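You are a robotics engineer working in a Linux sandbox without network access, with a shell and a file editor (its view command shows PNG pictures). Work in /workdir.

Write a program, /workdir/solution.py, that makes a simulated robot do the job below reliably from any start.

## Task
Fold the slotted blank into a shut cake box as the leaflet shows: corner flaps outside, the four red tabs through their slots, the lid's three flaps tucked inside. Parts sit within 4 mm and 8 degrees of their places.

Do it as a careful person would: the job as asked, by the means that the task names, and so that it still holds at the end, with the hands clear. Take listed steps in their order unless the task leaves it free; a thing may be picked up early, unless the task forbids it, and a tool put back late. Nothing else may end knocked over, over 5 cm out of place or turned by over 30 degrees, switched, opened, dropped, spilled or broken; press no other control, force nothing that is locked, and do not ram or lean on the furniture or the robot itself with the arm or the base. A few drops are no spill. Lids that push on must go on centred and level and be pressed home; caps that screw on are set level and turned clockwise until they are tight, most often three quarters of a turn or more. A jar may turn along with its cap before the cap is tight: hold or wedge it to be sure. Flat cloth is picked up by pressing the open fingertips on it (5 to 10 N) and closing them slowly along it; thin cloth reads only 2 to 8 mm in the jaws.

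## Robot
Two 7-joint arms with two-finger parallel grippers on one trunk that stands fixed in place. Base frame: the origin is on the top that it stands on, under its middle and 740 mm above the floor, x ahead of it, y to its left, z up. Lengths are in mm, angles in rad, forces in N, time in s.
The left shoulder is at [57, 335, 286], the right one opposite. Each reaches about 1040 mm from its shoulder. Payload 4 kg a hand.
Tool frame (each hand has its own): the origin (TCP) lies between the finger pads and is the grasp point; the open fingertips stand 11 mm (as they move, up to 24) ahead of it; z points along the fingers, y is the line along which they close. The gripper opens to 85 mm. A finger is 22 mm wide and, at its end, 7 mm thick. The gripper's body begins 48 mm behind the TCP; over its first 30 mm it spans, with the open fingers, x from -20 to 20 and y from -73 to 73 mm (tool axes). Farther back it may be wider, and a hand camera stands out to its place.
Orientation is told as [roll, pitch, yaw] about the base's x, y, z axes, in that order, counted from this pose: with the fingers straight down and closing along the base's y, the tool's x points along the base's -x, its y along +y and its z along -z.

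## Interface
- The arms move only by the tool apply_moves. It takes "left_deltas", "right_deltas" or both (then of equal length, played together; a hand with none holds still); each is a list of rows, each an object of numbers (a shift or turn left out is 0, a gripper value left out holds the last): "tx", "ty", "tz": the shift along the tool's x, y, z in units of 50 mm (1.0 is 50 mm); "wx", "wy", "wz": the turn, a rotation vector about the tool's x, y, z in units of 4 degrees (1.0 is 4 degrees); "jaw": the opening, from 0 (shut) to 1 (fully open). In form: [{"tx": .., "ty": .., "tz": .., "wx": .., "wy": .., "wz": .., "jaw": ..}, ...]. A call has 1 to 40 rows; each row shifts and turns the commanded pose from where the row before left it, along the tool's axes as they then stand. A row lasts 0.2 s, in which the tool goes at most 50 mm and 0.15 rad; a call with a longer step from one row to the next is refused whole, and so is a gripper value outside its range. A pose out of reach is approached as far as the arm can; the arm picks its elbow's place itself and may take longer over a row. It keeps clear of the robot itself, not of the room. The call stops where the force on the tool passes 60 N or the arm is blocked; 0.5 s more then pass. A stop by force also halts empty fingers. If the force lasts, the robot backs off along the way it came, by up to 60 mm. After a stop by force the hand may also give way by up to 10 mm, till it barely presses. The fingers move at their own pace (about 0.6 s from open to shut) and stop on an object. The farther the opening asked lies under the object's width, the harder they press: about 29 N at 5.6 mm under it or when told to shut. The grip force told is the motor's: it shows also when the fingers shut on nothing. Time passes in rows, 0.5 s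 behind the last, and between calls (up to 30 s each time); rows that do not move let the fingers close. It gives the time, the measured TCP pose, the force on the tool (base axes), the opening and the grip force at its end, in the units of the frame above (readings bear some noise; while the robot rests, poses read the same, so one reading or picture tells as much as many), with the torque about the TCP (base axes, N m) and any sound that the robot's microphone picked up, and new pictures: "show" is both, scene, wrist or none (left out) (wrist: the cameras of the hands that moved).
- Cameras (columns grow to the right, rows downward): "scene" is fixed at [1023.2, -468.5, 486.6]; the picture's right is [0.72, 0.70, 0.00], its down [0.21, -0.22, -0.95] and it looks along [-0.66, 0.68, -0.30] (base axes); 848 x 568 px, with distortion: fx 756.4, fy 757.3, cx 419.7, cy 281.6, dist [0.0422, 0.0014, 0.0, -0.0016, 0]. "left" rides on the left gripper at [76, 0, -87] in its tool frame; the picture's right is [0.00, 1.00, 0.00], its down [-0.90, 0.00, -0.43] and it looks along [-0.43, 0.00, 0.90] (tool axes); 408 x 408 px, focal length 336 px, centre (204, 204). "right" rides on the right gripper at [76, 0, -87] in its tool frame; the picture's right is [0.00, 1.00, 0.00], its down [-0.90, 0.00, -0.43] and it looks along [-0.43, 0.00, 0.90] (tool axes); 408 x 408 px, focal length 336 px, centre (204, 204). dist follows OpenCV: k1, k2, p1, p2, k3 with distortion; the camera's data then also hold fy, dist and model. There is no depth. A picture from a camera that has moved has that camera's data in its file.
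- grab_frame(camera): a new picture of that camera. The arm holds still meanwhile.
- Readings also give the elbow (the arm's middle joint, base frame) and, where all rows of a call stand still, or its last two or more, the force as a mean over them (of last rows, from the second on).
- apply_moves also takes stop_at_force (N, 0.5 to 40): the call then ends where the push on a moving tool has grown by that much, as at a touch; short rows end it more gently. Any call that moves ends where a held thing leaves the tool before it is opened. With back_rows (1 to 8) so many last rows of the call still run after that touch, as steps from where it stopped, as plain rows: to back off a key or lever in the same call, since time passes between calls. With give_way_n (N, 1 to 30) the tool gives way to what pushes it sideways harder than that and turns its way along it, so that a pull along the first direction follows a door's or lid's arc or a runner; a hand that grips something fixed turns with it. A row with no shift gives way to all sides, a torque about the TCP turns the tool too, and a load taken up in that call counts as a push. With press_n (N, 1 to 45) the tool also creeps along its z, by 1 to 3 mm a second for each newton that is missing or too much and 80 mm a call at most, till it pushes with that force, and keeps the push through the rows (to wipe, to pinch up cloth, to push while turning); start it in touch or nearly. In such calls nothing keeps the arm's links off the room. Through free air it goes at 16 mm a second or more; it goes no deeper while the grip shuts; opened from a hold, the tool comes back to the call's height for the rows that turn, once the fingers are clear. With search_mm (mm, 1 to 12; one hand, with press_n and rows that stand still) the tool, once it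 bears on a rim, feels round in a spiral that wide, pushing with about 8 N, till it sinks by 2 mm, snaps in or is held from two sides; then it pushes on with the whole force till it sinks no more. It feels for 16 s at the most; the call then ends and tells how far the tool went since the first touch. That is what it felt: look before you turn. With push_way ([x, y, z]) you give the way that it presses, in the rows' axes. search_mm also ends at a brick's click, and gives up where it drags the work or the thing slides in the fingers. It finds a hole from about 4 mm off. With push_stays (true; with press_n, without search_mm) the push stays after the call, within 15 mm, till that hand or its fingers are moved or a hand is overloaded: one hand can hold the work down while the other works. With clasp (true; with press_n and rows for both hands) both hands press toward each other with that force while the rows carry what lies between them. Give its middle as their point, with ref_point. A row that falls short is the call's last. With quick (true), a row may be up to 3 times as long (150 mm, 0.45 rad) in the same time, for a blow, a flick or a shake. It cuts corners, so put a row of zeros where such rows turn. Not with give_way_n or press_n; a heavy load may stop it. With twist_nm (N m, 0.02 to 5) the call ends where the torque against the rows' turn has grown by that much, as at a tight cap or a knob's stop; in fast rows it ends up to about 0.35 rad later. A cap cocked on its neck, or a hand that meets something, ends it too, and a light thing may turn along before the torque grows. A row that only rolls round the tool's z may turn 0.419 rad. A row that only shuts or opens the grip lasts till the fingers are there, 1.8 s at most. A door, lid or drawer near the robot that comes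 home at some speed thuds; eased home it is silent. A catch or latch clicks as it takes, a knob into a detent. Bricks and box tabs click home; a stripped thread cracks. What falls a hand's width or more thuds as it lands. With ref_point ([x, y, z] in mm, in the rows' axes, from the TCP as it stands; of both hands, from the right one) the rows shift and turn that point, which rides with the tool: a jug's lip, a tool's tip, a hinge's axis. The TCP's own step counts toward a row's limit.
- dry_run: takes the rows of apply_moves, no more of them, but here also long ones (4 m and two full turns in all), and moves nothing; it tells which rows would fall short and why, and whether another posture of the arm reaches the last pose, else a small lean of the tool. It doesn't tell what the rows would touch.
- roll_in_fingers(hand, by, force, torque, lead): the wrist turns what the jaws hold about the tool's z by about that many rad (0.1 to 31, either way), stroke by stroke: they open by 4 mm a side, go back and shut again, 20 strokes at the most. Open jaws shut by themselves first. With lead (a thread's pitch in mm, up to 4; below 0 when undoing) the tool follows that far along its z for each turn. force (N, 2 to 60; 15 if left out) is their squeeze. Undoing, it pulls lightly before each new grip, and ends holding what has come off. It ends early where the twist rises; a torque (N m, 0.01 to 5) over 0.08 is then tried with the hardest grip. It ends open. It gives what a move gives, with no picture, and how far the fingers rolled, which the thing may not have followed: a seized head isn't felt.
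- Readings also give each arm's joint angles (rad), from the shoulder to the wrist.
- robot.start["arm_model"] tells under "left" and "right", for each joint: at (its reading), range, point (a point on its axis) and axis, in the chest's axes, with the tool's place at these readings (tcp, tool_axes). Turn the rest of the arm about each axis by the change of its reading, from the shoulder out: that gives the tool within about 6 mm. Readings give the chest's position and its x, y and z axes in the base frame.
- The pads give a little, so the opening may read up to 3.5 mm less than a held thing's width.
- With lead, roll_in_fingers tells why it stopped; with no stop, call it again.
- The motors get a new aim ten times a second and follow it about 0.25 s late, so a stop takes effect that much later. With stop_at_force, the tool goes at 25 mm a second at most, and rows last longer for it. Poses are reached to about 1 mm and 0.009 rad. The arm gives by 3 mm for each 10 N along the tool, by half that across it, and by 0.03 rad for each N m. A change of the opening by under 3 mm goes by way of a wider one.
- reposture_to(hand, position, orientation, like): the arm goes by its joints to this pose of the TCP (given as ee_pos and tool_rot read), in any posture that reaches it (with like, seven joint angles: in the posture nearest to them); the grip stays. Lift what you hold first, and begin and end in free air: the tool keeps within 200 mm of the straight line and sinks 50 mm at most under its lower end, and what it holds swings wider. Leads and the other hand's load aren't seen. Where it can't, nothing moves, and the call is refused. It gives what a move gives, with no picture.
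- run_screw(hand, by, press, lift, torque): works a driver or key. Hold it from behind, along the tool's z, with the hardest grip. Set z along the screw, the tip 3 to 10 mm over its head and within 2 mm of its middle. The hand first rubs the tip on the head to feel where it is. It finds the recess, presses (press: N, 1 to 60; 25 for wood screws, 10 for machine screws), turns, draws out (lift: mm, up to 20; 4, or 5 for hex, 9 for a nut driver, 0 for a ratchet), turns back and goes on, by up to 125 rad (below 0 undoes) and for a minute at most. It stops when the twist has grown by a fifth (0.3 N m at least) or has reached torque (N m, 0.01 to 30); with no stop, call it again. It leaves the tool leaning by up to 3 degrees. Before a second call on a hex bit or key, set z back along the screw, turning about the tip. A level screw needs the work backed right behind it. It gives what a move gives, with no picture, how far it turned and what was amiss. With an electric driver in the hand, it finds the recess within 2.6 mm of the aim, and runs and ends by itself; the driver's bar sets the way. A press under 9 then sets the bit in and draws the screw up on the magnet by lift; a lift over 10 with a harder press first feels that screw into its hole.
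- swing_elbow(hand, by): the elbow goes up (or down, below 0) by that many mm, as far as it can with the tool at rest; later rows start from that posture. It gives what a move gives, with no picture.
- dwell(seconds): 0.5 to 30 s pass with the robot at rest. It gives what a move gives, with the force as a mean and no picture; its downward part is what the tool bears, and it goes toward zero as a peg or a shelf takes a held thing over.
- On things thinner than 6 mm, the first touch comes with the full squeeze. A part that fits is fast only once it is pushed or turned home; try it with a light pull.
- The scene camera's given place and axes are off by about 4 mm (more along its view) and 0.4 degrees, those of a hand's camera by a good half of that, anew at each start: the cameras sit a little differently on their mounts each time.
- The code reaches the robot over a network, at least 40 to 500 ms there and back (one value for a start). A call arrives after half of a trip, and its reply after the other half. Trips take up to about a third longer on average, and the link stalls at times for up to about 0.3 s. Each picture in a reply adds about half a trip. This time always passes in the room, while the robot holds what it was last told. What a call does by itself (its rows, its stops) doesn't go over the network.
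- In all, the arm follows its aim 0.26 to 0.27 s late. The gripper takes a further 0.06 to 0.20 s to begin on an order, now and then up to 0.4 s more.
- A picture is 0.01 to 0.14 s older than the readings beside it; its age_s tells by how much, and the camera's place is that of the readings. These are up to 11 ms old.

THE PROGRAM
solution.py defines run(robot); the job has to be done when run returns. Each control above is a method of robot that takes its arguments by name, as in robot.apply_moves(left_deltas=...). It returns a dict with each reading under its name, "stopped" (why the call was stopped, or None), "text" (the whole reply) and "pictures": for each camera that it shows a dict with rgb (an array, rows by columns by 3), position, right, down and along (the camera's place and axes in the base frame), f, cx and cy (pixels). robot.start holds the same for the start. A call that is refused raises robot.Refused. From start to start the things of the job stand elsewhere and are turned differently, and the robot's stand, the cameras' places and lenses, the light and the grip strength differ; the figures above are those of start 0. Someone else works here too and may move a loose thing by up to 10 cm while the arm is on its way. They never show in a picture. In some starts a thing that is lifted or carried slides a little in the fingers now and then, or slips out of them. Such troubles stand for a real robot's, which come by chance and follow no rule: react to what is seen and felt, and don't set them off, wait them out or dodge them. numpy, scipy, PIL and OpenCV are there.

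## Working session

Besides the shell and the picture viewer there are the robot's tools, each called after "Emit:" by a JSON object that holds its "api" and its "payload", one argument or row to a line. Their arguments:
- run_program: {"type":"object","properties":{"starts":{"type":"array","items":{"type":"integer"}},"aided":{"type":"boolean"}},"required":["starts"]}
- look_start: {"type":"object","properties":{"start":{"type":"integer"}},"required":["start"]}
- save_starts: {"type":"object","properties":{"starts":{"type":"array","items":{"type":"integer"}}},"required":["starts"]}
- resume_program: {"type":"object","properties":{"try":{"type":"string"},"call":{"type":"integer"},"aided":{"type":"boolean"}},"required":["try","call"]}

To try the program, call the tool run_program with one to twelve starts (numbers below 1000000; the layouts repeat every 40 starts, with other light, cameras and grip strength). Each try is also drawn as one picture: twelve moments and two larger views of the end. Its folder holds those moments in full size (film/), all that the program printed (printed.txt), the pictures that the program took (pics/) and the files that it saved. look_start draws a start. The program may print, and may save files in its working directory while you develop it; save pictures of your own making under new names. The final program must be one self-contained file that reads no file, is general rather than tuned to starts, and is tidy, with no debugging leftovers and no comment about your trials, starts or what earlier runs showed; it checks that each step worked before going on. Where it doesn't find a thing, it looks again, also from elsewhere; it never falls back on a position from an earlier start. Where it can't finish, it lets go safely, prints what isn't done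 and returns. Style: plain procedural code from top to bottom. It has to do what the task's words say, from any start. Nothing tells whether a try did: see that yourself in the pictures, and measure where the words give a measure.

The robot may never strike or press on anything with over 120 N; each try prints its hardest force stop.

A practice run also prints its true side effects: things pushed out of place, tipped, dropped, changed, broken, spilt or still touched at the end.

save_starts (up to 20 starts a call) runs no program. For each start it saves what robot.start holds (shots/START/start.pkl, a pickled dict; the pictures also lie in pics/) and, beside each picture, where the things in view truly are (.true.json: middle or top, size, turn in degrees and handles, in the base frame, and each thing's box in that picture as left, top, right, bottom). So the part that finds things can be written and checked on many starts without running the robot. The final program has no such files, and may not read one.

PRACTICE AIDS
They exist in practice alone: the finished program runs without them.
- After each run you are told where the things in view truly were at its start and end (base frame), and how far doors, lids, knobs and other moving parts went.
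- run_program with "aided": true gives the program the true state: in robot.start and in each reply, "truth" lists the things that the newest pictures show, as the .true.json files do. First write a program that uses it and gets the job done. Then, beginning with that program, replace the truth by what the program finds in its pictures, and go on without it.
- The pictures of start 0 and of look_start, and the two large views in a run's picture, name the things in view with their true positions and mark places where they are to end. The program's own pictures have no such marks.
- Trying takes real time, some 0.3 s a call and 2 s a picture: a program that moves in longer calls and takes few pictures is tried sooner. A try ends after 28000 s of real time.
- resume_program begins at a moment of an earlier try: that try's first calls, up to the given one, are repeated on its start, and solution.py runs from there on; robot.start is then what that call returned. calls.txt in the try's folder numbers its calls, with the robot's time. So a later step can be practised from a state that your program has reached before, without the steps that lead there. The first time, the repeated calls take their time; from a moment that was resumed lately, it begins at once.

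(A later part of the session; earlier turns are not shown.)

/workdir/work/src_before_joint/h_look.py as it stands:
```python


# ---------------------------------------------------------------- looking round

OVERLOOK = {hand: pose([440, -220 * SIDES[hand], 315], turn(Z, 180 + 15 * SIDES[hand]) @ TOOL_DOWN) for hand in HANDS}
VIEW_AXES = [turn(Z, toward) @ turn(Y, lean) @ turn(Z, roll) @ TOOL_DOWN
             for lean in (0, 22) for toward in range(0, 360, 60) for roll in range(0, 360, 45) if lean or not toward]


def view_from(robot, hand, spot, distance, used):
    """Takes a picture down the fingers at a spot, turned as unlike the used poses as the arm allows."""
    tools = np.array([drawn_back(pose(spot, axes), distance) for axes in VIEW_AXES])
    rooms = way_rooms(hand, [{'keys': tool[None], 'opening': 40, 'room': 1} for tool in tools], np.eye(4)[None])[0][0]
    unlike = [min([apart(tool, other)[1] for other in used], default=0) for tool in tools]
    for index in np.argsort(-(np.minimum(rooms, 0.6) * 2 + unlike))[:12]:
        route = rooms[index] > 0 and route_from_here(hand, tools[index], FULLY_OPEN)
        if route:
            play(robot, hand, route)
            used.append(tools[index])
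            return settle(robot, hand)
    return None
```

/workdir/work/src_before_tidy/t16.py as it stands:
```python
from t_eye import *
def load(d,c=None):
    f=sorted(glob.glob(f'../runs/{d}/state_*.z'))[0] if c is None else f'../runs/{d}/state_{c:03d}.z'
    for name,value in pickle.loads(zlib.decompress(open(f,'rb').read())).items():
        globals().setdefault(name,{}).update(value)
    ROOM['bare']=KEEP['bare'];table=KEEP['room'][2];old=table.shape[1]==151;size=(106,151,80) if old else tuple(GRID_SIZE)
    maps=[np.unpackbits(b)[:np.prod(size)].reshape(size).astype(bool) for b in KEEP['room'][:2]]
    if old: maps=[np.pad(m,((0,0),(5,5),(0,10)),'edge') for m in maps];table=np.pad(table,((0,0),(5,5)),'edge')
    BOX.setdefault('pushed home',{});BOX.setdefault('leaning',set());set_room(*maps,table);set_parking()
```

Emit:
{"api": "run_program", "payload": {
  "starts": [1003,1043,1083,1007,1047],
  "aided": true
}}

```text
start 1003: the program ran to its end; ended at 95 s after 19 calls; force stops 0; side effects: none; picture: runs/050_start1003/film.png
truly, at the start (base frame, mm): sturdy cake box middle [231.0, -322.0, 1.0], turned -139.0 degrees; green staff t-shirt middle [328.0, 176.0, 44.0], its own corners (two of the hem, then the upper outer ends) [[268.0, 104.0, 4.0], [322.0, 197.0, 2.0], [363.0, 28.0, 12.0], [237.0, 170.0, 1.0]], the middle of its top edge [429.0, 232.0, 5.0], 12% lying open; sturdy cake box tuck flap middle [401.0, -515.0, 4.0], turned to 16.0 degrees (shut 90.0, open 0.0); sturdy cake box right dust flap middle [290.0, -521.0, 6.0], turned to 14.0 degrees (shut 90.0, open 0.0); sturdy cake box lid middle [355.0, -463.0, 1.0], turned to -0.0 degrees (shut 90.0, open 0.0); sturdy cake box left dust flap middle [421.0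, -406.0, 6.0], turned to 14.0 degrees (shut 90.0, open 0.0); sturdy cake box back right corner flap middle [229.0, -448.0, 3.0], turned to 10.0 degrees (shut 90.0, open 0.0); sturdy cake box back wall middle [293.0, -393.0, 1.0], turned to -0.0 degrees (shut 90.0, open 0.0); sturdy cake box back left corner flap middle [356.0, -336.0, 3.0], turned to 10.0 degrees (shut 90.0, open 0.0)
truly, at the end (base frame, mm): sturdy cake box middle [231.0, -322.0, 1.0], turned -139.0 degrees; green staff t-shirt middle [328.0, 176.0, 44.0], its own corners (two of the hem, then the upper outer ends) [[268.0, 104.0, 4.0], [322.0, 197.0, 2.0], [363.0, 28.0, 12.0], [237.0, 170.0, 1.0]], the middle of its top edge [429.0, 232.0, 5.0], 12% lying open; cake box leaflet middle [501.0, -217.0, 133.0], turned -54.0 degrees; sturdy cake box left wall middle [308.0, -254.0, 9.0], turned to 14.0 degrees (shut 90.0, open 0.0); sturdy cake box front left tab middle [258.0, -193.0, 12.0], turned to 16.0 degrees (shut 84.0, open 0.0); sturdy cake box back left corner flap middle [356.0, -336.0, 3.0], turned to 10.0 degrees (shut 90.0, open 0.0); sturdy cake box front left corner flap middle [233.0, -197.0, 10.0], turned to 10.0 degrees (shut 90.0, open 0.0); sturdy cake box back wall middle [293.0, -393.0, 1.0], turned to -0.0 degrees (shut 90.0, open 0.0); sturdy cake box front wall middle [169.0, -252.0, 8.0], turned to 12.0 degrees (shut 90.0, open 0.0); sturdy cake box left dust flap middle [421.0, -406.0, 6.0], turned to 14.0 degrees (shut 90.0, open 0.0); sturdy cake box right wall middle [154.0, -390.0, 9.0], turned to 14.0 degrees (shut 90.0, open 0.0); sturdy cake box lid middle [355.0, -463.0, 1.0], turned to -0.0 degrees (shut 90.0, open 0.0); sturdy cake box back right corner flap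 middle [229.0, -448.0, 3.0], turned to 10.0 degrees (shut 90.0, open 0.0); sturdy cake box front right corner flap middle [106.0, -309.0, 10.0], turned to 10.0 degrees (shut 90.0, open 0.0); sturdy cake box back right tab middle [205.0, -452.0, 8.0], turned to 16.0 degrees (shut 84.0, open 0.0); sturdy cake box right dust flap middle [290.0, -521.0, 6.0], turned to 14.0 degrees (shut 90.0, open 0.0)
truly, parts that move: sturdy cake box tuck flap turns from 90 (shut) to 0 (open) degrees: 16 at the start, 16 to 16 on the way, 16 at the end; sturdy cake box right dust flap turns from 90 (shut) to 0 (open) degrees: 14 at the start, 14 to 14 on the way, 14 at the end; sturdy cake box lid turns from 90 (shut) to 0 (open) degrees: -0 at the start, -0 to -0 on the way, -0 at the end; sturdy cake box left dust flap turns from 90 (shut) to 0 (open) degrees: 14 at the start, 14 to 14 on the way, 14 at the end; sturdy cake box back right corner flap turns from 90 (shut) to 0 (open) degrees: 10 at the start, 10 to 10 on the way, 10 at the end; sturdy cake box back wall turns from 90 (shut) to 0 (open) degrees: -0 at the start, -0 to -0 on the way, -0 at the end; sturdy cake box back left corner flap turns from 90 (shut) to 0 (open) degrees: 10 at the start, 10 to 10 on the way, 10 at the end; sturdy cake box left wall turns from 90 (shut) to 0 (open) degrees: 14 at the start, 14 to 14 on the way, 14 at the end
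Not done. Still to be folded: front wall, back wall, lid, tuck flap, left wall, left dust flap, front left corner flap, front left tab, back left corner flap, back left tab, right wall, right dust flap, front right corner flap, front right tab, back right corner flap, back right tab.
 19   95 end t0 fw13 bw0 l0 tf16 lw15 ldf15 flcf9 flt17 blcf9 blt16 rw14 rdf14 frcf10 frt16 brcf10 brt16

start 1043: the program ran to its end; ended at 93 s after 18 calls; force stops 0; side effects: none; picture: runs/050_start1043/film.png
truly, at the start (base frame, mm): sturdy cake box middle [231.0, -322.0, 1.0], turned -139.0 degrees; green staff t-shirt middle [328.0, 176.0, 44.0], its own corners (two of the hem, then the upper outer ends) [[268.0, 104.0, 4.0], [322.0, 197.0, 2.0], [363.0, 28.0, 12.0], [237.0, 170.0, 1.0]], the middle of its top edge [429.0, 232.0, 5.0], 12% lying open; sturdy cake box tuck flap middle [401.0, -515.0, 4.0], turned to 16.0 degrees (shut 90.0, open 0.0); sturdy cake box right dust flap middle [290.0, -521.0, 6.0], turned to 14.0 degrees (shut 90.0, open 0.0); sturdy cake box lid middle [355.0, -463.0, 1.0], turned to -0.0 degrees (shut 90.0, open 0.0); sturdy cake box left dust flap middle [421.0, -406.0, 6.0], turned to 14.0 degrees (shut 90.0, open 0.0); sturdy cake box back right corner flap middle [229.0, -448.0, 3.0], turned to 10.0 degrees (shut 90.0, open 0.0); sturdy cake box back wall middle [293.0, -393.0, 1.0], turned to -0.0 degrees (shut 90.0, open 0.0); sturdy cake box back left corner flap middle [356.0, -336.0, 3.0], turned to 10.0 degrees (shut 90.0, open 0.0); sturdy cake box back left tab middle [363.0, -313.0, 8.0], turned to 16.0 degrees (shut 84.0, open 0.0); sturdy cake box right wall middle [154.0, -390.0, 9.0], turned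 to 14.0 degrees (shut 90.0, open 0.0)
truly, at the end (base frame, mm): sturdy cake box middle [231.0, -322.0, 1.0], turned -139.0 degrees; green staff t-shirt middle [328.0, 176.0, 44.0], its own corners (two of the hem, then the upper outer ends) [[268.0, 104.0, 4.0], [322.0, 197.0, 2.0], [363.0, 28.0, 12.0], [237.0, 170.0, 1.0]], the middle of its top edge [429.0, 232.0, 5.0], 12% lying open; cake box leaflet middle [501.0, -217.0, 133.0], turned -54.0 degrees; sturdy cake box left wall middle [308.0, -254.0, 9.0], turned to 14.0 degrees (shut 90.0, open 0.0); sturdy cake box back left tab middle [363.0, -313.0, 8.0], turned to 16.0 degrees (shut 84.0, open 0.0); sturdy cake box front left tab middle [258.0, -193.0, 12.0], turned to 16.0 degrees (shut 84.0, open 0.0); sturdy cake box back left corner flap middle [356.0, -336.0, 3.0], turned to 10.0 degrees (shut 90.0, open 0.0); sturdy cake box front left corner flap middle [233.0, -197.0, 10.0], turned to 10.0 degrees (shut 90.0, open 0.0); sturdy cake box back wall middle [293.0, -393.0, 1.0], turned to -0.0 degrees (shut 90.0, open 0.0); sturdy cake box front wall middle [169.0, -252.0, 8.0], turned to 12.0 degrees (shut 90.0, open 0.0); sturdy cake box left dust flap middle [421.0, -406.0, 6.0], turned to 14.0 degrees (shut 90.0, open 0.0); sturdy cake box right wall middle [154.0, -390.0, 9.0], turned to 14.0 degrees (shut 90.0, open 0.0); sturdy cake box lid middle [355.0, -463.0, 1.0], turned to -0.0 degrees (shut 90.0, open 0.0); sturdy cake box back right corner flap middle [229.0, -448.0, 3.0], turned to 10.0 degrees (shut 90.0, open 0.0); sturdy cake box front right corner flap middle [106.0, -309.0, 10.0], turned to 10.0 degrees (shut 90.0, open 0.0); sturdy cake box back right tab middle [205.0, -452.0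, 8.0], turned to 16.0 degrees (shut 84.0, open 0.0)
truly, parts that move: sturdy cake box tuck flap turns from 90 (shut) to 0 (open) degrees: 16 at the start, 16 to 16 on the way, 16 at the end; sturdy cake box right dust flap turns from 90 (shut) to 0 (open) degrees: 14 at the start, 14 to 14 on the way, 14 at the end; sturdy cake box lid turns from 90 (shut) to 0 (open) degrees: -0 at the start, -0 to -0 on the way, -0 at the end; sturdy cake box left dust flap turns from 90 (shut) to 0 (open) degrees: 14 at the start, 14 to 14 on the way, 14 at the end; sturdy cake box back right corner flap turns from 90 (shut) to 0 (open) degrees: 10 at the start, 10 to 10 on the way, 10 at the end; sturdy cake box back wall turns from 90 (shut) to 0 (open) degrees: -0 at the start, -0 to -0 on the way, -0 at the end; sturdy cake box back left corner flap turns from 90 (shut) to 0 (open) degrees: 10 at the start, 10 to 10 on the way, 10 at the end; sturdy cake box back left tab turns from 84 (shut) to 0 (open) degrees: 16 at the start, 16 to 16 on the way, 16 at the end
Not done. Still to be folded: front wall, back wall, lid, tuck flap, left wall, left dust flap, front left corner flap, front left tab, back left corner flap, back left tab, right wall, right dust flap, front right corner flap, front right tab, back right corner flap, back right tab.
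 18   93 end t0 fw12 bw0 l0 tf16 lw15 ldf15 flcf10 flt17 blcf9 blt16 rw14 rdf14 frcf10 frt16 brcf11 brt16

start 1083: the program ran to its end; ended at 108 s after 20 calls; force stops 0; side effects: none; picture: runs/050_start1083/film.png
truly, at the start (base frame, mm): sturdy cake box middle [231.0, -322.0, 1.0], turned -139.0 degrees; green staff t-shirt middle [328.0, 176.0, 44.0], its own corners (two of the hem, then the upper outer ends) [[268.0, 104.0, 4.0], [322.0, 197.0, 2.0], [363.0, 28.0, 12.0], [237.0, 170.0, 1.0]], the middle of its top edge [429.0, 232.0, 5.0], 12% lying open; sturdy cake box left dust flap middle [421.0, -406.0, 6.0], turned to 14.0 degrees (shut 90.0, open 0.0); sturdy cake box tuck flap middle [401.0, -515.0, 4.0], turned to 16.0 degrees (shut 90.0, open 0.0); sturdy cake box lid middle [355.0, -463.0, 1.0], turned to -0.0 degrees (shut 90.0, open 0.0); sturdy cake box right dust flap middle [290.0, -521.0, 6.0], turned to 14.0 degrees (shut 90.0, open 0.0); sturdy cake box back wall middle [293.0, -393.0, 1.0], turned to -0.0 degrees (shut 90.0, open 0.0); sturdy cake box back left corner flap middle [356.0, -336.0, 3.0], turned to 10.0 degrees (shut 90.0, open 0.0); sturdy cake box back left tab middle [363.0, -313.0, 8.0], turned to 16.0 degrees (shut 84.0, open 0.0); cake box leaflet middle [501.0, -217.0, 133.0], turned -54.0 degrees; sturdy cake box left wall middle [308.0, -254.0, 9.0], turned to 14.0 degrees (shut 90.0, open 0.0); sturdy cake box right wall middle [154.0, -390.0, 9.0], turned to 14.0 degrees (shut 90.0, open 0.0); sturdy cake box front left corner flap middle [233.0, -197.0, 10.0], turned to 10.0 degrees (shut 90.0, open 0.0); sturdy cake box front wall middle [169.0, -252.0, 8.0], turned to 12.0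 degrees (shut 90.0, open 0.0)
truly, at the end (base frame, mm): sturdy cake box middle [231.0, -322.0, 1.0], turned -139.0 degrees; green staff t-shirt middle [328.0, 176.0, 44.0], its own corners (two of the hem, then the upper outer ends) [[268.0, 104.0, 4.0], [322.0, 197.0, 2.0], [363.0, 28.0, 12.0], [237.0, 170.0, 1.0]], the middle of its top edge [429.0, 232.0, 5.0], 12% lying open; cake box leaflet middle [501.0, -217.0, 133.0], turned -54.0 degrees; sturdy cake box left wall middle [308.0, -254.0, 9.0], turned to 14.0 degrees (shut 90.0, open 0.0); sturdy cake box front left tab middle [258.0, -193.0, 12.0], turned to 16.0 degrees (shut 84.0, open 0.0); sturdy cake box back left corner flap middle [356.0, -336.0, 3.0], turned to 10.0 degrees (shut 90.0, open 0.0); sturdy cake box front left corner flap middle [233.0, -197.0, 10.0], turned to 10.0 degrees (shut 90.0, open 0.0); sturdy cake box back wall middle [293.0, -393.0, 1.0], turned to -0.0 degrees (shut 90.0, open 0.0); sturdy cake box front wall middle [169.0, -252.0, 8.0], turned to 12.0 degrees (shut 90.0, open 0.0); sturdy cake box left dust flap middle [421.0, -406.0, 6.0], turned to 14.0 degrees (shut 90.0, open 0.0); sturdy cake box right wall middle [154.0, -390.0, 9.0], turned to 14.0 degrees (shut 90.0, open 0.0); sturdy cake box lid middle [355.0, -463.0, 1.0], turned to -0.0 degrees (shut 90.0, open 0.0); sturdy cake box back right corner flap middle [229.0, -448.0, 3.0], turned to 10.0 degrees (shut 90.0, open 0.0); sturdy cake box front right corner flap middle [106.0, -309.0, 10.0], turned to 10.0 degrees (shut 90.0, open 0.0); sturdy cake box back right tab middle [205.0, -452.0, 8.0], turned to 16.0 degrees (shut 84.0, open 0.0); sturdy cake box right dust flap middle [290.0, -521.0, 6.0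], turned to 14.0 degrees (shut 90.0, open 0.0)
truly, parts that move: sturdy cake box left dust flap turns from 90 (shut) to 0 (open) degrees: 14 at the start, 14 to 14 on the way, 14 at the end; sturdy cake box tuck flap turns from 90 (shut) to 0 (open) degrees: 16 at the start, 16 to 16 on the way, 16 at the end; sturdy cake box lid turns from 90 (shut) to 0 (open) degrees: -0 at the start, -0 to -0 on the way, -0 at the end; sturdy cake box right dust flap turns from 90 (shut) to 0 (open) degrees: 14 at the start, 14 to 14 on the way, 14 at the end; sturdy cake box back wall turns from 90 (shut) to 0 (open) degrees: -0 at the start, -0 to -0 on the way, -0 at the end; sturdy cake box back left corner flap turns from 90 (shut) to 0 (open) degrees: 10 at the start, 10 to 10 on the way, 10 at the end; sturdy cake box back left tab turns from 84 (shut) to 0 (open) degrees: 16 at the start, 16 to 16 on the way, 16 at the end; sturdy cake box left wall turns from 90 (shut) to 0 (open) degrees: 14 at the start, 14 to 14 on the way, 14 at the end
Not done. Still to be folded: front wall, back wall, lid, tuck flap, left wall, left dust flap, front left corner flap, front left tab, back left corner flap, back left tab, right wall, right dust flap, front right corner flap, front right tab, back right corner flap, back right tab.
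 20  108 end t0 fw13 bw0 l0 tf16 lw15 ldf14 flcf9 flt16 blcf9 blt16 rw15 rdf14 frcf10 frt16 brcf11 brt16

start 1007: the program ran to its end; ended at 100 s after 18 calls; force stops 0; side effects: none; picture: runs/050_start1007/film.png
truly, at the start (base frame, mm): sturdy cake box middle [214.0, -290.0, 1.0], turned 49.0 degrees; green staff t-shirt middle [328.0, 176.0, 44.0], its own corners (two of the hem, then the upper outer ends) [[268.0, 104.0, 4.0], [322.0, 197.0, 2.0], [363.0, 28.0, 12.0], [237.0, 170.0, 1.0]], the middle of its top edge [429.0, 232.0, 5.0], 12% lying open; sturdy cake box front left corner flap middle [227.0, -414.0, 10.0], turned to 10.0 degrees (shut 90.0, open 0.0); sturdy cake box front wall middle [284.0, -351.0, 8.0], turned to 12.0 degrees (shut 90.0, open 0.0); cake box leaflet middle [590.0, -264.0, 133.0], turned -47.0 degrees; sturdy cake box front right corner flap middle [339.0, -287.0, 10.0], turned to 10.0 degrees (shut 90.0, open 0.0); sturdy cake box front right tab middle [342.0, -262.0, 12.0], turned to 16.0 degrees (shut 84.0, open 0.0); sturdy cake box left wall middle [146.0, -367.0, 9.0], turned to 14.0 degrees (shut 90.0, open 0.0)
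truly, at the end (base frame, mm): sturdy cake box middle [214.0, -290.0, 1.0], turned 49.0 degrees; green staff t-shirt middle [328.0, 176.0, 44.0], its own corners (two of the hem, then the upper outer ends) [[268.0, 104.0, 4.0], [322.0, 197.0, 2.0], [363.0, 28.0, 12.0], [237.0, 170.0, 1.0]], the middle of its top edge [429.0, 232.0, 5.0], 12% lying open; sturdy cake box front right tab middle [342.0, -262.0, 12.0], turned to 16.0 degrees (shut 84.0, open 0.0); sturdy cake box front right corner flap middle [339.0, -287.0, 10.0], turned to 10.0 degrees (shut 90.0, open 0.0); sturdy cake box right wall middle [281.0, -213.0, 9.0], turned to 14.0 degrees (shut 90.0, open 0.0); sturdy cake box front wall middle [284.0, -351.0, 8.0], turned to 12.0 degrees (shut 90.0, open 0.0); sturdy cake box back right tab middle [223.0, -157.0, 8.0], turned to 16.0 degrees (shut 84.0, open 0.0); cake box leaflet middle [590.0, -264.0, 133.0], turned -47.0 degrees; sturdy cake box back right corner flap middle [200.0, -165.0, 3.0], turned to 10.0 degrees (shut 90.0, open 0.0); sturdy cake box front left corner flap middle [227.0, -414.0, 10.0], turned to 10.0 degrees (shut 90.0, open 0.0); sturdy cake box front left tab middle [203.0, -421.0, 12.0], turned to 16.0 degrees (shut 84.0, open 0.0); sturdy cake box back wall middle [143.0, -227.0, 1.0], turned to -0.0 degrees (shut 90.0, open 0.0); sturdy cake box left wall middle [146.0, -367.0, 9.0], turned to 14.0 degrees (shut 90.0, open 0.0); sturdy cake box back left corner flap middle [88.0, -292.0, 3.0], turned to 10.0 degrees (shut 90.0, open 0.0); sturdy cake box right dust flap middle [129.0, -100.0, 6.0], turned to 14.0 degrees (shut 90.0, open 0.0); sturdy cake box lid middle [72.0, -166.0, 1.0], turned to -0.0 degrees (shut 90.0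, open 0.0)
truly, parts that move: sturdy cake box front left corner flap turns from 90 (shut) to 0 (open) degrees: 10 at the start, 10 to 10 on the way, 10 at the end; sturdy cake box front wall turns from 90 (shut) to 0 (open) degrees: 12 at the start, 12 to 12 on the way, 12 at the end; sturdy cake box front right corner flap turns from 90 (shut) to 0 (open) degrees: 10 at the start, 10 to 10 on the way, 10 at the end; sturdy cake box front right tab turns from 84 (shut) to 0 (open) degrees: 16 at the start, 16 to 16 on the way, 16 at the end; sturdy cake box left wall turns from 90 (shut) to 0 (open) degrees: 14 at the start, 14 to 14 on the way, 14 at the end; sturdy cake box right wall turns from 90 (shut) to 0 (open) degrees: 14 at the start, 14 to 14 on the way, 14 at the end; sturdy cake box back right tab turns from 84 (shut) to 0 (open) degrees: 16 at the start, 16 to 16 on the way, 16 at the end; sturdy cake box back right corner flap turns from 90 (shut) to 0 (open) degrees: 10 at the start, 10 to 10 on the way, 10 at the end
Not done. Still to be folded: front wall, back wall, lid, tuck flap, left wall, left dust flap, front left corner flap, front left tab, back left corner flap, back left tab, right wall, right dust flap, front right corner flap, front right tab, back right corner flap, back right tab.
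 18   99 end t0 fw12 bw0 l0 tf16 lw14 ldf14 flcf10 flt16 blcf10 blt16 rw14 rdf14 frcf9 frt16 brcf9 brt17

start 1047: the program ran to its end; ended at 103 s after 21 calls; force stops 0; side effects: none; picture: runs/050_start1047/film.png
truly, at the start (base frame, mm): sturdy cake box middle [214.0, -290.0, 1.0], turned 49.0 degrees; green staff t-shirt middle [328.0, 176.0, 44.0], its own corners (two of the hem, then the upper outer ends) [[268.0, 104.0, 4.0], [322.0, 197.0, 2.0], [363.0, 28.0, 12.0], [237.0, 170.0, 1.0]], the middle of its top edge [429.0, 232.0, 5.0], 12% lying open; sturdy cake box front left corner flap middle [227.0, -414.0, 10.0], turned to 10.0 degrees (shut 90.0, open 0.0); sturdy cake box front wall middle [284.0, -351.0, 8.0], turned to 12.0 degrees (shut 90.0, open 0.0); sturdy cake box front right corner flap middle [339.0, -287.0, 10.0], turned to 10.0 degrees (shut 90.0, open 0.0); cake box leaflet middle [590.0, -264.0, 133.0], turned -47.0 degrees
truly, at the end (base frame, mm): sturdy cake box middle [214.0, -290.0, 1.0], turned 49.0 degrees; green staff t-shirt middle [328.0, 176.0, 44.0], its own corners (two of the hem, then the upper outer ends) [[268.0, 104.0, 4.0], [322.0, 197.0, 2.0], [363.0, 28.0, 12.0], [237.0, 170.0, 1.0]], the middle of its top edge [429.0, 232.0, 5.0], 12% lying open; sturdy cake box front right tab middle [342.0, -262.0, 12.0], turned to 16.0 degrees (shut 84.0, open 0.0); sturdy cake box front right corner flap middle [339.0, -287.0, 10.0], turned to 10.0 degrees (shut 90.0, open 0.0); sturdy cake box right wall middle [281.0, -213.0, 9.0], turned to 14.0 degrees (shut 90.0, open 0.0); sturdy cake box front wall middle [284.0, -351.0, 8.0], turned to 12.0 degrees (shut 90.0, open 0.0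); sturdy cake box back right tab middle [223.0, -157.0, 8.0], turned to 16.0 degrees (shut 84.0, open 0.0); cake box leaflet middle [590.0, -264.0, 133.0], turned -47.0 degrees; sturdy cake box back right corner flap middle [200.0, -165.0, 3.0], turned to 10.0 degrees (shut 90.0, open 0.0); sturdy cake box front left corner flap middle [227.0, -414.0, 10.0], turned to 10.0 degrees (shut 90.0, open 0.0); sturdy cake box front left tab middle [203.0, -421.0, 12.0], turned to 16.0 degrees (shut 84.0, open 0.0); sturdy cake box back wall middle [143.0, -227.0, 1.0], turned to -0.0 degrees (shut 90.0, open 0.0); sturdy cake box left wall middle [146.0, -367.0, 9.0], turned to 14.0 degrees (shut 90.0, open 0.0); sturdy cake box back left corner flap middle [88.0, -292.0, 3.0], turned to 10.0 degrees (shut 90.0, open 0.0); sturdy cake box right dust flap middle [129.0, -100.0, 6.0], turned to 14.0 degrees (shut 90.0, open 0.0); sturdy cake box lid middle [72.0, -166.0, 1.0], turned to -0.0 degrees (shut 90.0, open 0.0)
truly, parts that move: sturdy cake box front left corner flap turns from 90 (shut) to 0 (open) degrees: 10 at the start, 10 to 10 on the way, 10 at the end; sturdy cake box front wall turns from 90 (shut) to 0 (open) degrees: 12 at the start, 12 to 12 on the way, 12 at the end; sturdy cake box front right corner flap turns from 90 (shut) to 0 (open) degrees: 10 at the start, 10 to 10 on the way, 10 at the end; sturdy cake box front right tab turns from 84 (shut) to 0 (open) degrees: 16 at the start, 16 to 16 on the way, 16 at the end; sturdy cake box right wall turns from 90 (shut) to 0 (open) degrees: 14 at the start, 14 to 14 on the way, 14 at the end; sturdy cake box back right tab turns from 84 (shut) to 0 (open) degrees: 16 at the start, 16 to 16 on the way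, 16 at the end; sturdy cake box back right corner flap turns from 90 (shut) to 0 (open) degrees: 10 at the start, 10 to 10 on the way, 10 at the end; sturdy cake box back wall turns from 90 (shut) to 0 (open) degrees: -0 at the start, -0 to -0 on the way, -0 at the end
Not done. Still to be folded: front wall, back wall, lid, tuck flap, left wall, left dust flap, front left corner flap, front left tab, back left corner flap, back left tab, right wall, right dust flap, front right corner flap, front right tab, back right corner flap, back right tab.
 21  103 end t0 fw12 bw0 l0 tf16 lw14 ldf14 flcf10 flt16 blcf10 blt16 rw14 rdf14 frcf9 frt16 brcf10 brt16
```

```bash
cd /workdir/src; (python t25.py 050_start1003 050_start1043 050_start1047 > /tmp/a.txt 2>&1 & python t25.py 050_start1083 050_start1007 > /tmp/b.txt 2>&1; wait); cat /tmp/a.txt /tmp/b.txt; grep -h "posture\|room" ../runs/050_*/log.txt | cut -c1-130; python - <<'EOF'
import cv2,glob,numpy as np
ims=[cv2.imread(sorted(glob.glob(d+'/map*.png'))[-1]) for d in sorted(glob.glob('../runs/050_*'))+['../runs/046_start83']]
cv2.imwrite('../work/v.png',np.vstack([np.hstack(ims[:3]),np.hstack(ims[3:])]))
EOF
```

```text
050_start1003 [ 231. -322.  221.] L carries 0 FAIL no place for the next fold can be reached 12s
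050_start1043 [ 231. -322.  221.] L carries 0 FAIL no place for the next fold can be reached 11s
050_start1047 [ 215. -289.   49.] L carries 11 W1.1 > (190,-214,94|9s) W1.1 t1.1 t1.1 > > (290,-214,19|5s) t1.2 t0.7 o1.3 o1.2 > > (240,-189,-161|8s) F1.2 > (265,-89,169|5s) F1.2 > (215,-264,34|10s) B1.1 > (415,-189,79|6s) B1.2 D1.0 > (390,-164,79|7s) D0.6 > (190,-289,-26|6s) D1.1 > (215,-339,4|4s) S0.5 L1.2 109s
050_start1083 [ 231. -322.  221.] L carries 0 FAIL no place for the next fold can be reached 12s
050_start1007 [ 215. -290.   49.] L carries 13 W1.1 > > (215,-215,-146|7s) W1.2 t1.3 t1.2 > > (240,-340,4|7s) t1.2 > (265,-240,4|6s) t1.1 o1.2 > > (265,-215,-161|6s) o1.2 F1.1 > (265,-65,169|10s) F1.2 > (240,-290,34|7s) B1.2 > > (90,-290,-86|9s) B1.1 D1.1 D1.0 D0.8 > > (190,-165,-161|3s) S1.1 L1.3 91s
  0    0 room 3 views, origin in table frame [-248.  -96.    0.] yaw 45
  0    0 posture left -25 True [385. 140. 320.] [-0.3  0.2 -0.9] 0.8
  0    0 posture right 0 False [ 325. -260.  320.] [-0.4  0.  -0.9] 0.8
 19   95 room 10 views, origin in table frame [-248. -104.    0.] yaw 45
 19   95 posture left -25 True [385. 140. 320.] [-0.3  0.2 -0.9] 0.9
 19   95 posture right 0 False [ 325. -260.  320.] [-0.4  0.  -0.9] 2.1
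  0    0 room 3 views, origin in table frame [-248. -112.    0.] yaw 44
  0    0 posture left -25 True [385. 140. 320.] [-0.3  0.2 -0.9] 1.1
  0    0 posture right 0 False [ 325. -260.  320.] [-0.4  0.  -0.9] 2.3
 18   99 room 10 views, origin in table frame [-248. -112.    0.] yaw 45
 18   99 posture left -25 True [385. 140. 320.] [-0.3  0.2 -0.9] 0.9
 18   99 posture right 0 False [ 325. -260.  320.] [-0.4  0.  -0.9] 2.3
  0    0 room 3 views, origin in table frame [-248.  -80.    0.] yaw 45
  0    0 posture left -25 True [385. 140. 320.] [-0.3  0.2 -0.9] 0.8
  0    0 posture right 0 False [ 325. -260.  320.] [-0.4  0.  -0.9] 0.8
 18   93 room 10 views, origin in table frame [-248. -104.    0.] yaw 46
 18   93 posture left -25 True [385. 140. 320.] [-0.3  0.2 -0.9] 0.8
 18   93 posture right 0 False [ 325. -260.  320.] [-0.4  0.  -0.9] 2.0
  0    0 room 3 views, origin in table frame [-248. -112.    0.] yaw 45
  0    0 posture left -25 True [385. 140. 320.] [-0.3  0.2 -0.9] 1.1
  0    0 posture right 0 False [ 325. -260.  320.] [-0.4  0.  -0.9] 2.3
 21  103 room 11 views, origin in table frame [-248. -112.    0.] yaw 45
 21  103 posture left -25 True [385. 140. 320.] [-0.3  0.2 -0.9] 0.9
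 21  103 posture right 0 False [ 325. -260.  320.] [-0.4  0.  -0.9] 2.3
  0    0 room 3 views, origin in table frame [-264. -112.    0.] yaw 45
  0    0 posture left -25 True [385. 140. 320.] [-0.3  0.2 -0.9] 0.8
  0    0 posture right 0 False [ 325. -260.  320.] [-0.4  0.  -0.9] 0.8
 20  108 room 11 views, origin in table frame [-256. -112.    0.] yaw 45
 20  108 posture left -25 True [385. 140. 320.] [-0.3  0.2 -0.9] 0.9
 20  108 posture right 0 False [ 325. -260.  320.] [-0.4  0.  -0.9] 2.0
```

View /workdir/work/v.png

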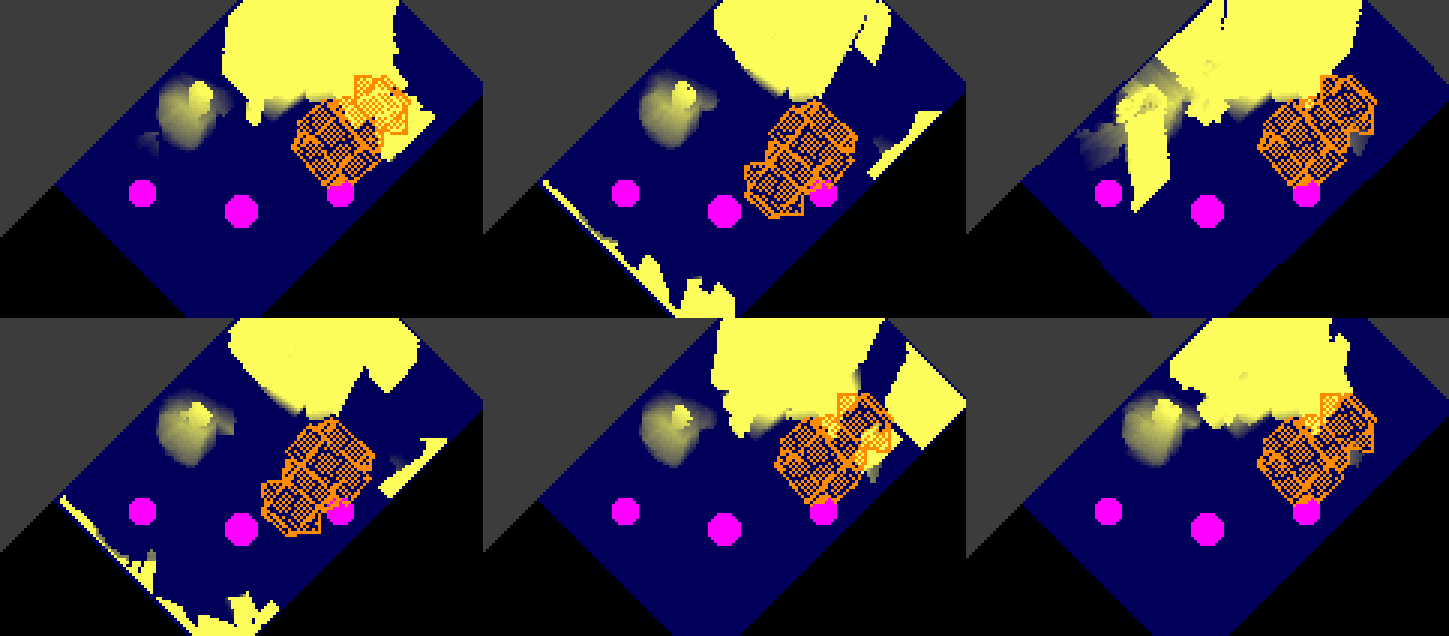

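```bash
cd /workdir/src; wc -l *.py | tail -60; cat h_look.py
```

```text
   299 h_card.py
   119 h_eye.py
   190 h_look.py
    96 h_room.py
   211 i_run.py
    15 mk.py
    11 t1.py
     8 t10.py
     9 t11.py
    15 t12.py
    20 t13.py
     6 t14.py
     6 t15.py
     9 t16.py
     9 t17.py
    20 t18.py
    20 t19.py
    11 t2.py
    10 t20.py
    11 t21.py
    12 t22.py
     8 t23.py
    18 t24.py
    35 t25.py
    22 t26.py
    15 t27.py
    10 t28.py
    18 t29.py
    35 t3.py
     8 t30.py
    15 t31.py
    14 t32.py
    10 t33.py
    18 t34.py
    14 t35.py
    21 t36.py
    24 t37.py
    38 t4.py
    15 t40.py
    32 t41.py
    13 t42.py
     7 t43.py
    12 t5.py
    20 t6.py
    30 t7.py
     7 t8.py
    11 t9.py
    36 t_eye.py
    10 t_load.py
    15 t_plan.py
    24 t_tip.py
    57 x1.py
    29 x2.py
    36 x_bench.py
    22 x_drag.py
    25 x_loosen.py
    29 x_probe.py
     4 x_stop.py
     8 x_survey.py
  3443 total


# ---------------------------------------------------------------- looking for the blank, and at it

VIEW_AXES = [turn(Z, toward) @ turn(Y, lean) @ turn(Z, roll) @ TOOL_DOWN
             for lean in (0, 22) for toward in range(0, 360, 60) for roll in range(0, 360, 45) if lean or not toward]
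SURVEY_SPOTS = ((230, 150), (60, 190), (420, 130))
FACE_SPOTS = np.argwhere(FACES[:, 2, 8::44, 8::44])


def place_match(view, place, shifts):
    """How much of the card's visible surface fits a view, with the blank at each of some shifts from a place."""
    frames, eye = frames_at(place, BOX['shape'])[FACE_SPOTS[:, 0]], camera_pose(view)[:3, 3]
    spots = np.pad(CANVAS_LOW + (8 + 44 * FACE_SPOTS[:, :0:-1]) / CANVAS_SCALE, ((0, 0), (0, 1)))
    points = moved(frames, spots[:, None])[:, 0]
    pixels, depths = project(view, points)
    looks, nearest = cast(view, pixels, frames_at(place, BOX['shape']))
    shown = (nearest > depths - 4) & (looks > 0) & (depths > 60)
    weights = np.abs((unit(points - eye) * frames[:, :3, 2]).sum(1))[shown]
    scores = likeness(view, project(view, points[shown] + shifts[:, None])[0], 0.15)
    return (2 * picked(scores, looks[None, shown]) - scores[..., :PRINTED].sum(-1)) @ weights


def likely_places(views, near, reach, step, yaws, count):
    """The places on a grid that fit the views best, each turned well away from the others."""
    shifts = np.array(list(itertools.product(*[np.arange(-reach, reach + 1, step)] * 2, [0])), 'f4')
    scores = np.array([sum(place_match(view, [*near[:2], yaw], shifts) for view in views) for yaw in yaws])
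    places = []
    for _ in range(count):
        yaw, shift = np.unravel_index(np.argmax(scores), scores.shape)
        places.append(np.array([*near[:2] + shifts[shift, :2], yaws[yaw]]))
        scores[np.abs(wrap(yaws - yaws[yaw])) < 30] = -np.inf
    return places


def tannest_spot(views):
    spots = GRID[:, :, 0]
    tan = sum(sample(view['looks'], project(view, spots)[0])[..., TAN] for view in views).clip(0, 1)
    tan *= ROOM['table'][..., 0] > 0
    return spots[np.unravel_index(np.argmax(ndimage.gaussian_filter(tan, 8)), tan.shape)]


def find_blank(views, guesses):
    """Searches the views for the blank, in the shapes and near the places guessed. Returns whether it was found."""
    errors = np.concatenate([LENS[camera]['error'] for camera in CAMERAS])
    covariance, found = DOUBT['covariance'].copy(), []
    covariance[:3], covariance[:, :3] = 0, 0
    covariance[:3, :3] = np.diag(FIRST_DOUBT[:3] ** 2)
    for near, shape in guesses:
        BOX['shape'] = dict(shape)
        for place in likely_places(views, near, 156, 13, np.arange(0.0, 360, 8), 3):
            BOX['shape'], DOUBT['covariance'] = dict(shape), covariance
            BOX['place'] = likely_places(views, place, 20, 4, place[2] + np.arange(-8, 9, 2), 1)[0]
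            believe(np.r_[belief()[:FIRST_CAMERA], errors])
            start, score = (BOX['place'], dict(shape)), 0
            for view in views:
                DOUBT['covariance'], fitting = fit_edges(view, belief(), (14, 7, 3), DOUBT['unseen'])
                score += fitting.sum() - 0.4 * (~fitting).sum()
            note('      candidate', BOX['place'].round(), shape['tipped'], round(score))
            found.append((score, *start))
            believe(np.r_[belief()[:FIRST_CAMERA], errors])
    score, BOX['place'], BOX['shape'] = max(found, key=lambda candidate: candidate[0])
    DOUBT['covariance'] = covariance
    return score > 40 and sum(observe(view, True) for view in views) > len(views) / 2


def scene_view(robot):
    return develop(take_view(robot.grab_frame(camera='scene')['pictures']['scene'], 'scene'))


def hand_view(robot, hand):
    return develop(take_view(settle(robot, hand), hand))


def view_poses(hand, spot, distance):
    """The tool poses that an arm can take to look down its fingers at a spot, and the room that it has there."""
    tools = np.array([drawn_back(pose(spot, axes), distance) for axes in VIEW_AXES])
    rooms = tool_rooms(hand, tools, hand)
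    if BOX['place'] is not None:
        dots = moved(on_table(BOX['place']), card_dots(BOX['shape'])[::3])
        rooms = np.minimum(rooms, (gap_to_dots(tools, FULLY_OPEN, dots) - 20) / 20)
    return tools[rooms > 0.2], rooms[rooms > 0.2].clip(0, 0.7)


def unlike(tools, used):
    return np.array([min([apart(tool, other)[1] for other in used], default=0) for tool in tools])


def view_from(robot, hand, spot, distance, used):
    """A view of a spot, turned as unlike the used poses as the arm allows; None if it is out of reach."""
    tools, rooms = view_poses(hand, spot, distance)
    for tool in tools[np.argsort(-2 * rooms - unlike(tools, used).clip(0, 2))[:3]]:
        if try_travel(robot, hand, tool, FULLY_OPEN):
            used.append(tool)
            return hand_view(robot, hand)
    return None


def look_round(robot, spots, distance):
    """Views of some spots by whichever hands can get there, and the scene camera's with both hands parked."""
    views = []
    for hand in HANDS:
        used = [ARM[hand]['parking']]
        views += [hand_view(robot, hand)] + [view_from(robot, hand, spot, distance, used) for spot in spots[hand]]
        park(robot, hand)
    return [scene_view(robot)] + [view for view in views if view]


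def survey(robot, views, guesses):
    """Looks round the table, finds the blank and maps the room."""
    hands = [ARM[hand]['measured'][:3, 3] for hand in HANDS]
    for shift in (0, 60, -50):
        park_both(robot)
        fresh = look_round(robot, {hand: [np.array([x + shift, -SIDES[hand] * (y + shift), 0]) for x, y in SURVEY_SPOTS]
                                   for hand in HANDS}, 335)
        views, fresh = views + fresh, [develop(view) for view in fresh]
        best = sorted(fresh, key=lambda view: -(view['camera'] == 'scene') - view['looks'][..., TAN].mean())[:4]
        found = find_blank(best, guesses + [(tannest_spot(fresh), BOX['shape'])])
        map_room(views, fresh if found else [], hands)
        if found:
            return park_both(robot)
    raise RuntimeError('the blank was not found')


def calibrate(robot, hand):
    """Looks at the blank from several sides, which tells how the hand's camera sits on its mount."""
    used = LENS[hand].setdefault('sides', [])
    for distance in (260, 140, 260, 140)[len(used):]:
        view = view_from(robot, hand, moved(on_table(BOX['place']), [[0, 30, 0]])[0], distance, used)
        if view and not observe(view, False):
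            raise RuntimeError('the blank is not where it was')
    park(robot, hand)


def aim(robot, hand):
    """Finds the blank anew from just above it."""
    place, view = BOX['place'], hand_view(robot, hand)
    doubt(2)
    if not observe(view, False) or np.abs(BOX['place'] - place).max() > 10:
        observe(view, True)
        raise RuntimeError('the blank is not as it was')


def inspect(robot, hand):
    doubt(1.5)
    observe(hand_view(robot, hand), True)


def look_closer(robot, crease, used):
    """Takes the view that promises to tell most about a crease. Returns whether it suits the belief."""
    index, best = 3 + CREASES.index(crease), (np.inf, None, None)
    spot = moved(frames_at(BOX['place'], BOX['shape'])[index - 2], [MIDDLES[index - 2]])[0]
    if crease == 'back wall' and lid_lies_flat(BOX['shape']):
        spot, index = np.array([*BOX['place'][:2], 60]), 3 + CREASES.index('front wall')
    for hand in HANDS:
        tools, rooms = view_poses(hand, spot, 130)
        for tool, room, novel in list(zip(tools, rooms, unlike(tools, used)))[::len(tools) // 20 + 1]:
            view = {'camera': hand, 'pose': tool @ CAMERA_MOUNT, 'f': 336, 'centre': 204,
                    'open': np.ones((330, 408), 'f4')}
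            jacobian, weights = visible_edges(view)[3:]
            variance = np.linalg.inv(np.diag(1 / FIRST_DOUBT ** 2 / 9) + jacobian.T * weights @ jacobian)[index, index]
            best = min(best, (np.log(variance) - min(novel, 1.2) - room, hand, tool), key=lambda choice: choice[0])
    _, hand, tool = best
    used += [tool] * bool(hand)
    if not hand or not try_travel(robot, hand, tool, FULLY_OPEN):
        return True
    doubt(0.5)
    suits = observe(hand_view(robot, hand), True)
    park(robot, hand)
    return suits


def take_stock(robot, guesses):
    """With the hands parked, finds the blank again and looks at every crease that is still in doubt."""
    doubt(1)
    guesses, view = [(BOX['place'], BOX['shape'])] + guesses, scene_view(robot)
    if not observe(view, True):
        if not find_blank([view] + [hand_view(robot, hand) for hand in HANDS], guesses):
            BOX['place'], BOX['shape'] = guesses[0]
            survey(robot, [], guesses)
    used, misfits = [], 0
    while DOUBT['unseen'] and len(used) < 6:
        crease = min(DOUBT['unseen'], key=CREASES.index)
        for _ in range(2):
            if crease in DOUBT['unseen']:
                misfits += not look_closer(robot, crease, used)
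        DOUBT['unseen'].pop(crease, None)
        if misfits > 1:
            return survey(robot, [], guesses)
    DOUBT['unseen'].clear()
```

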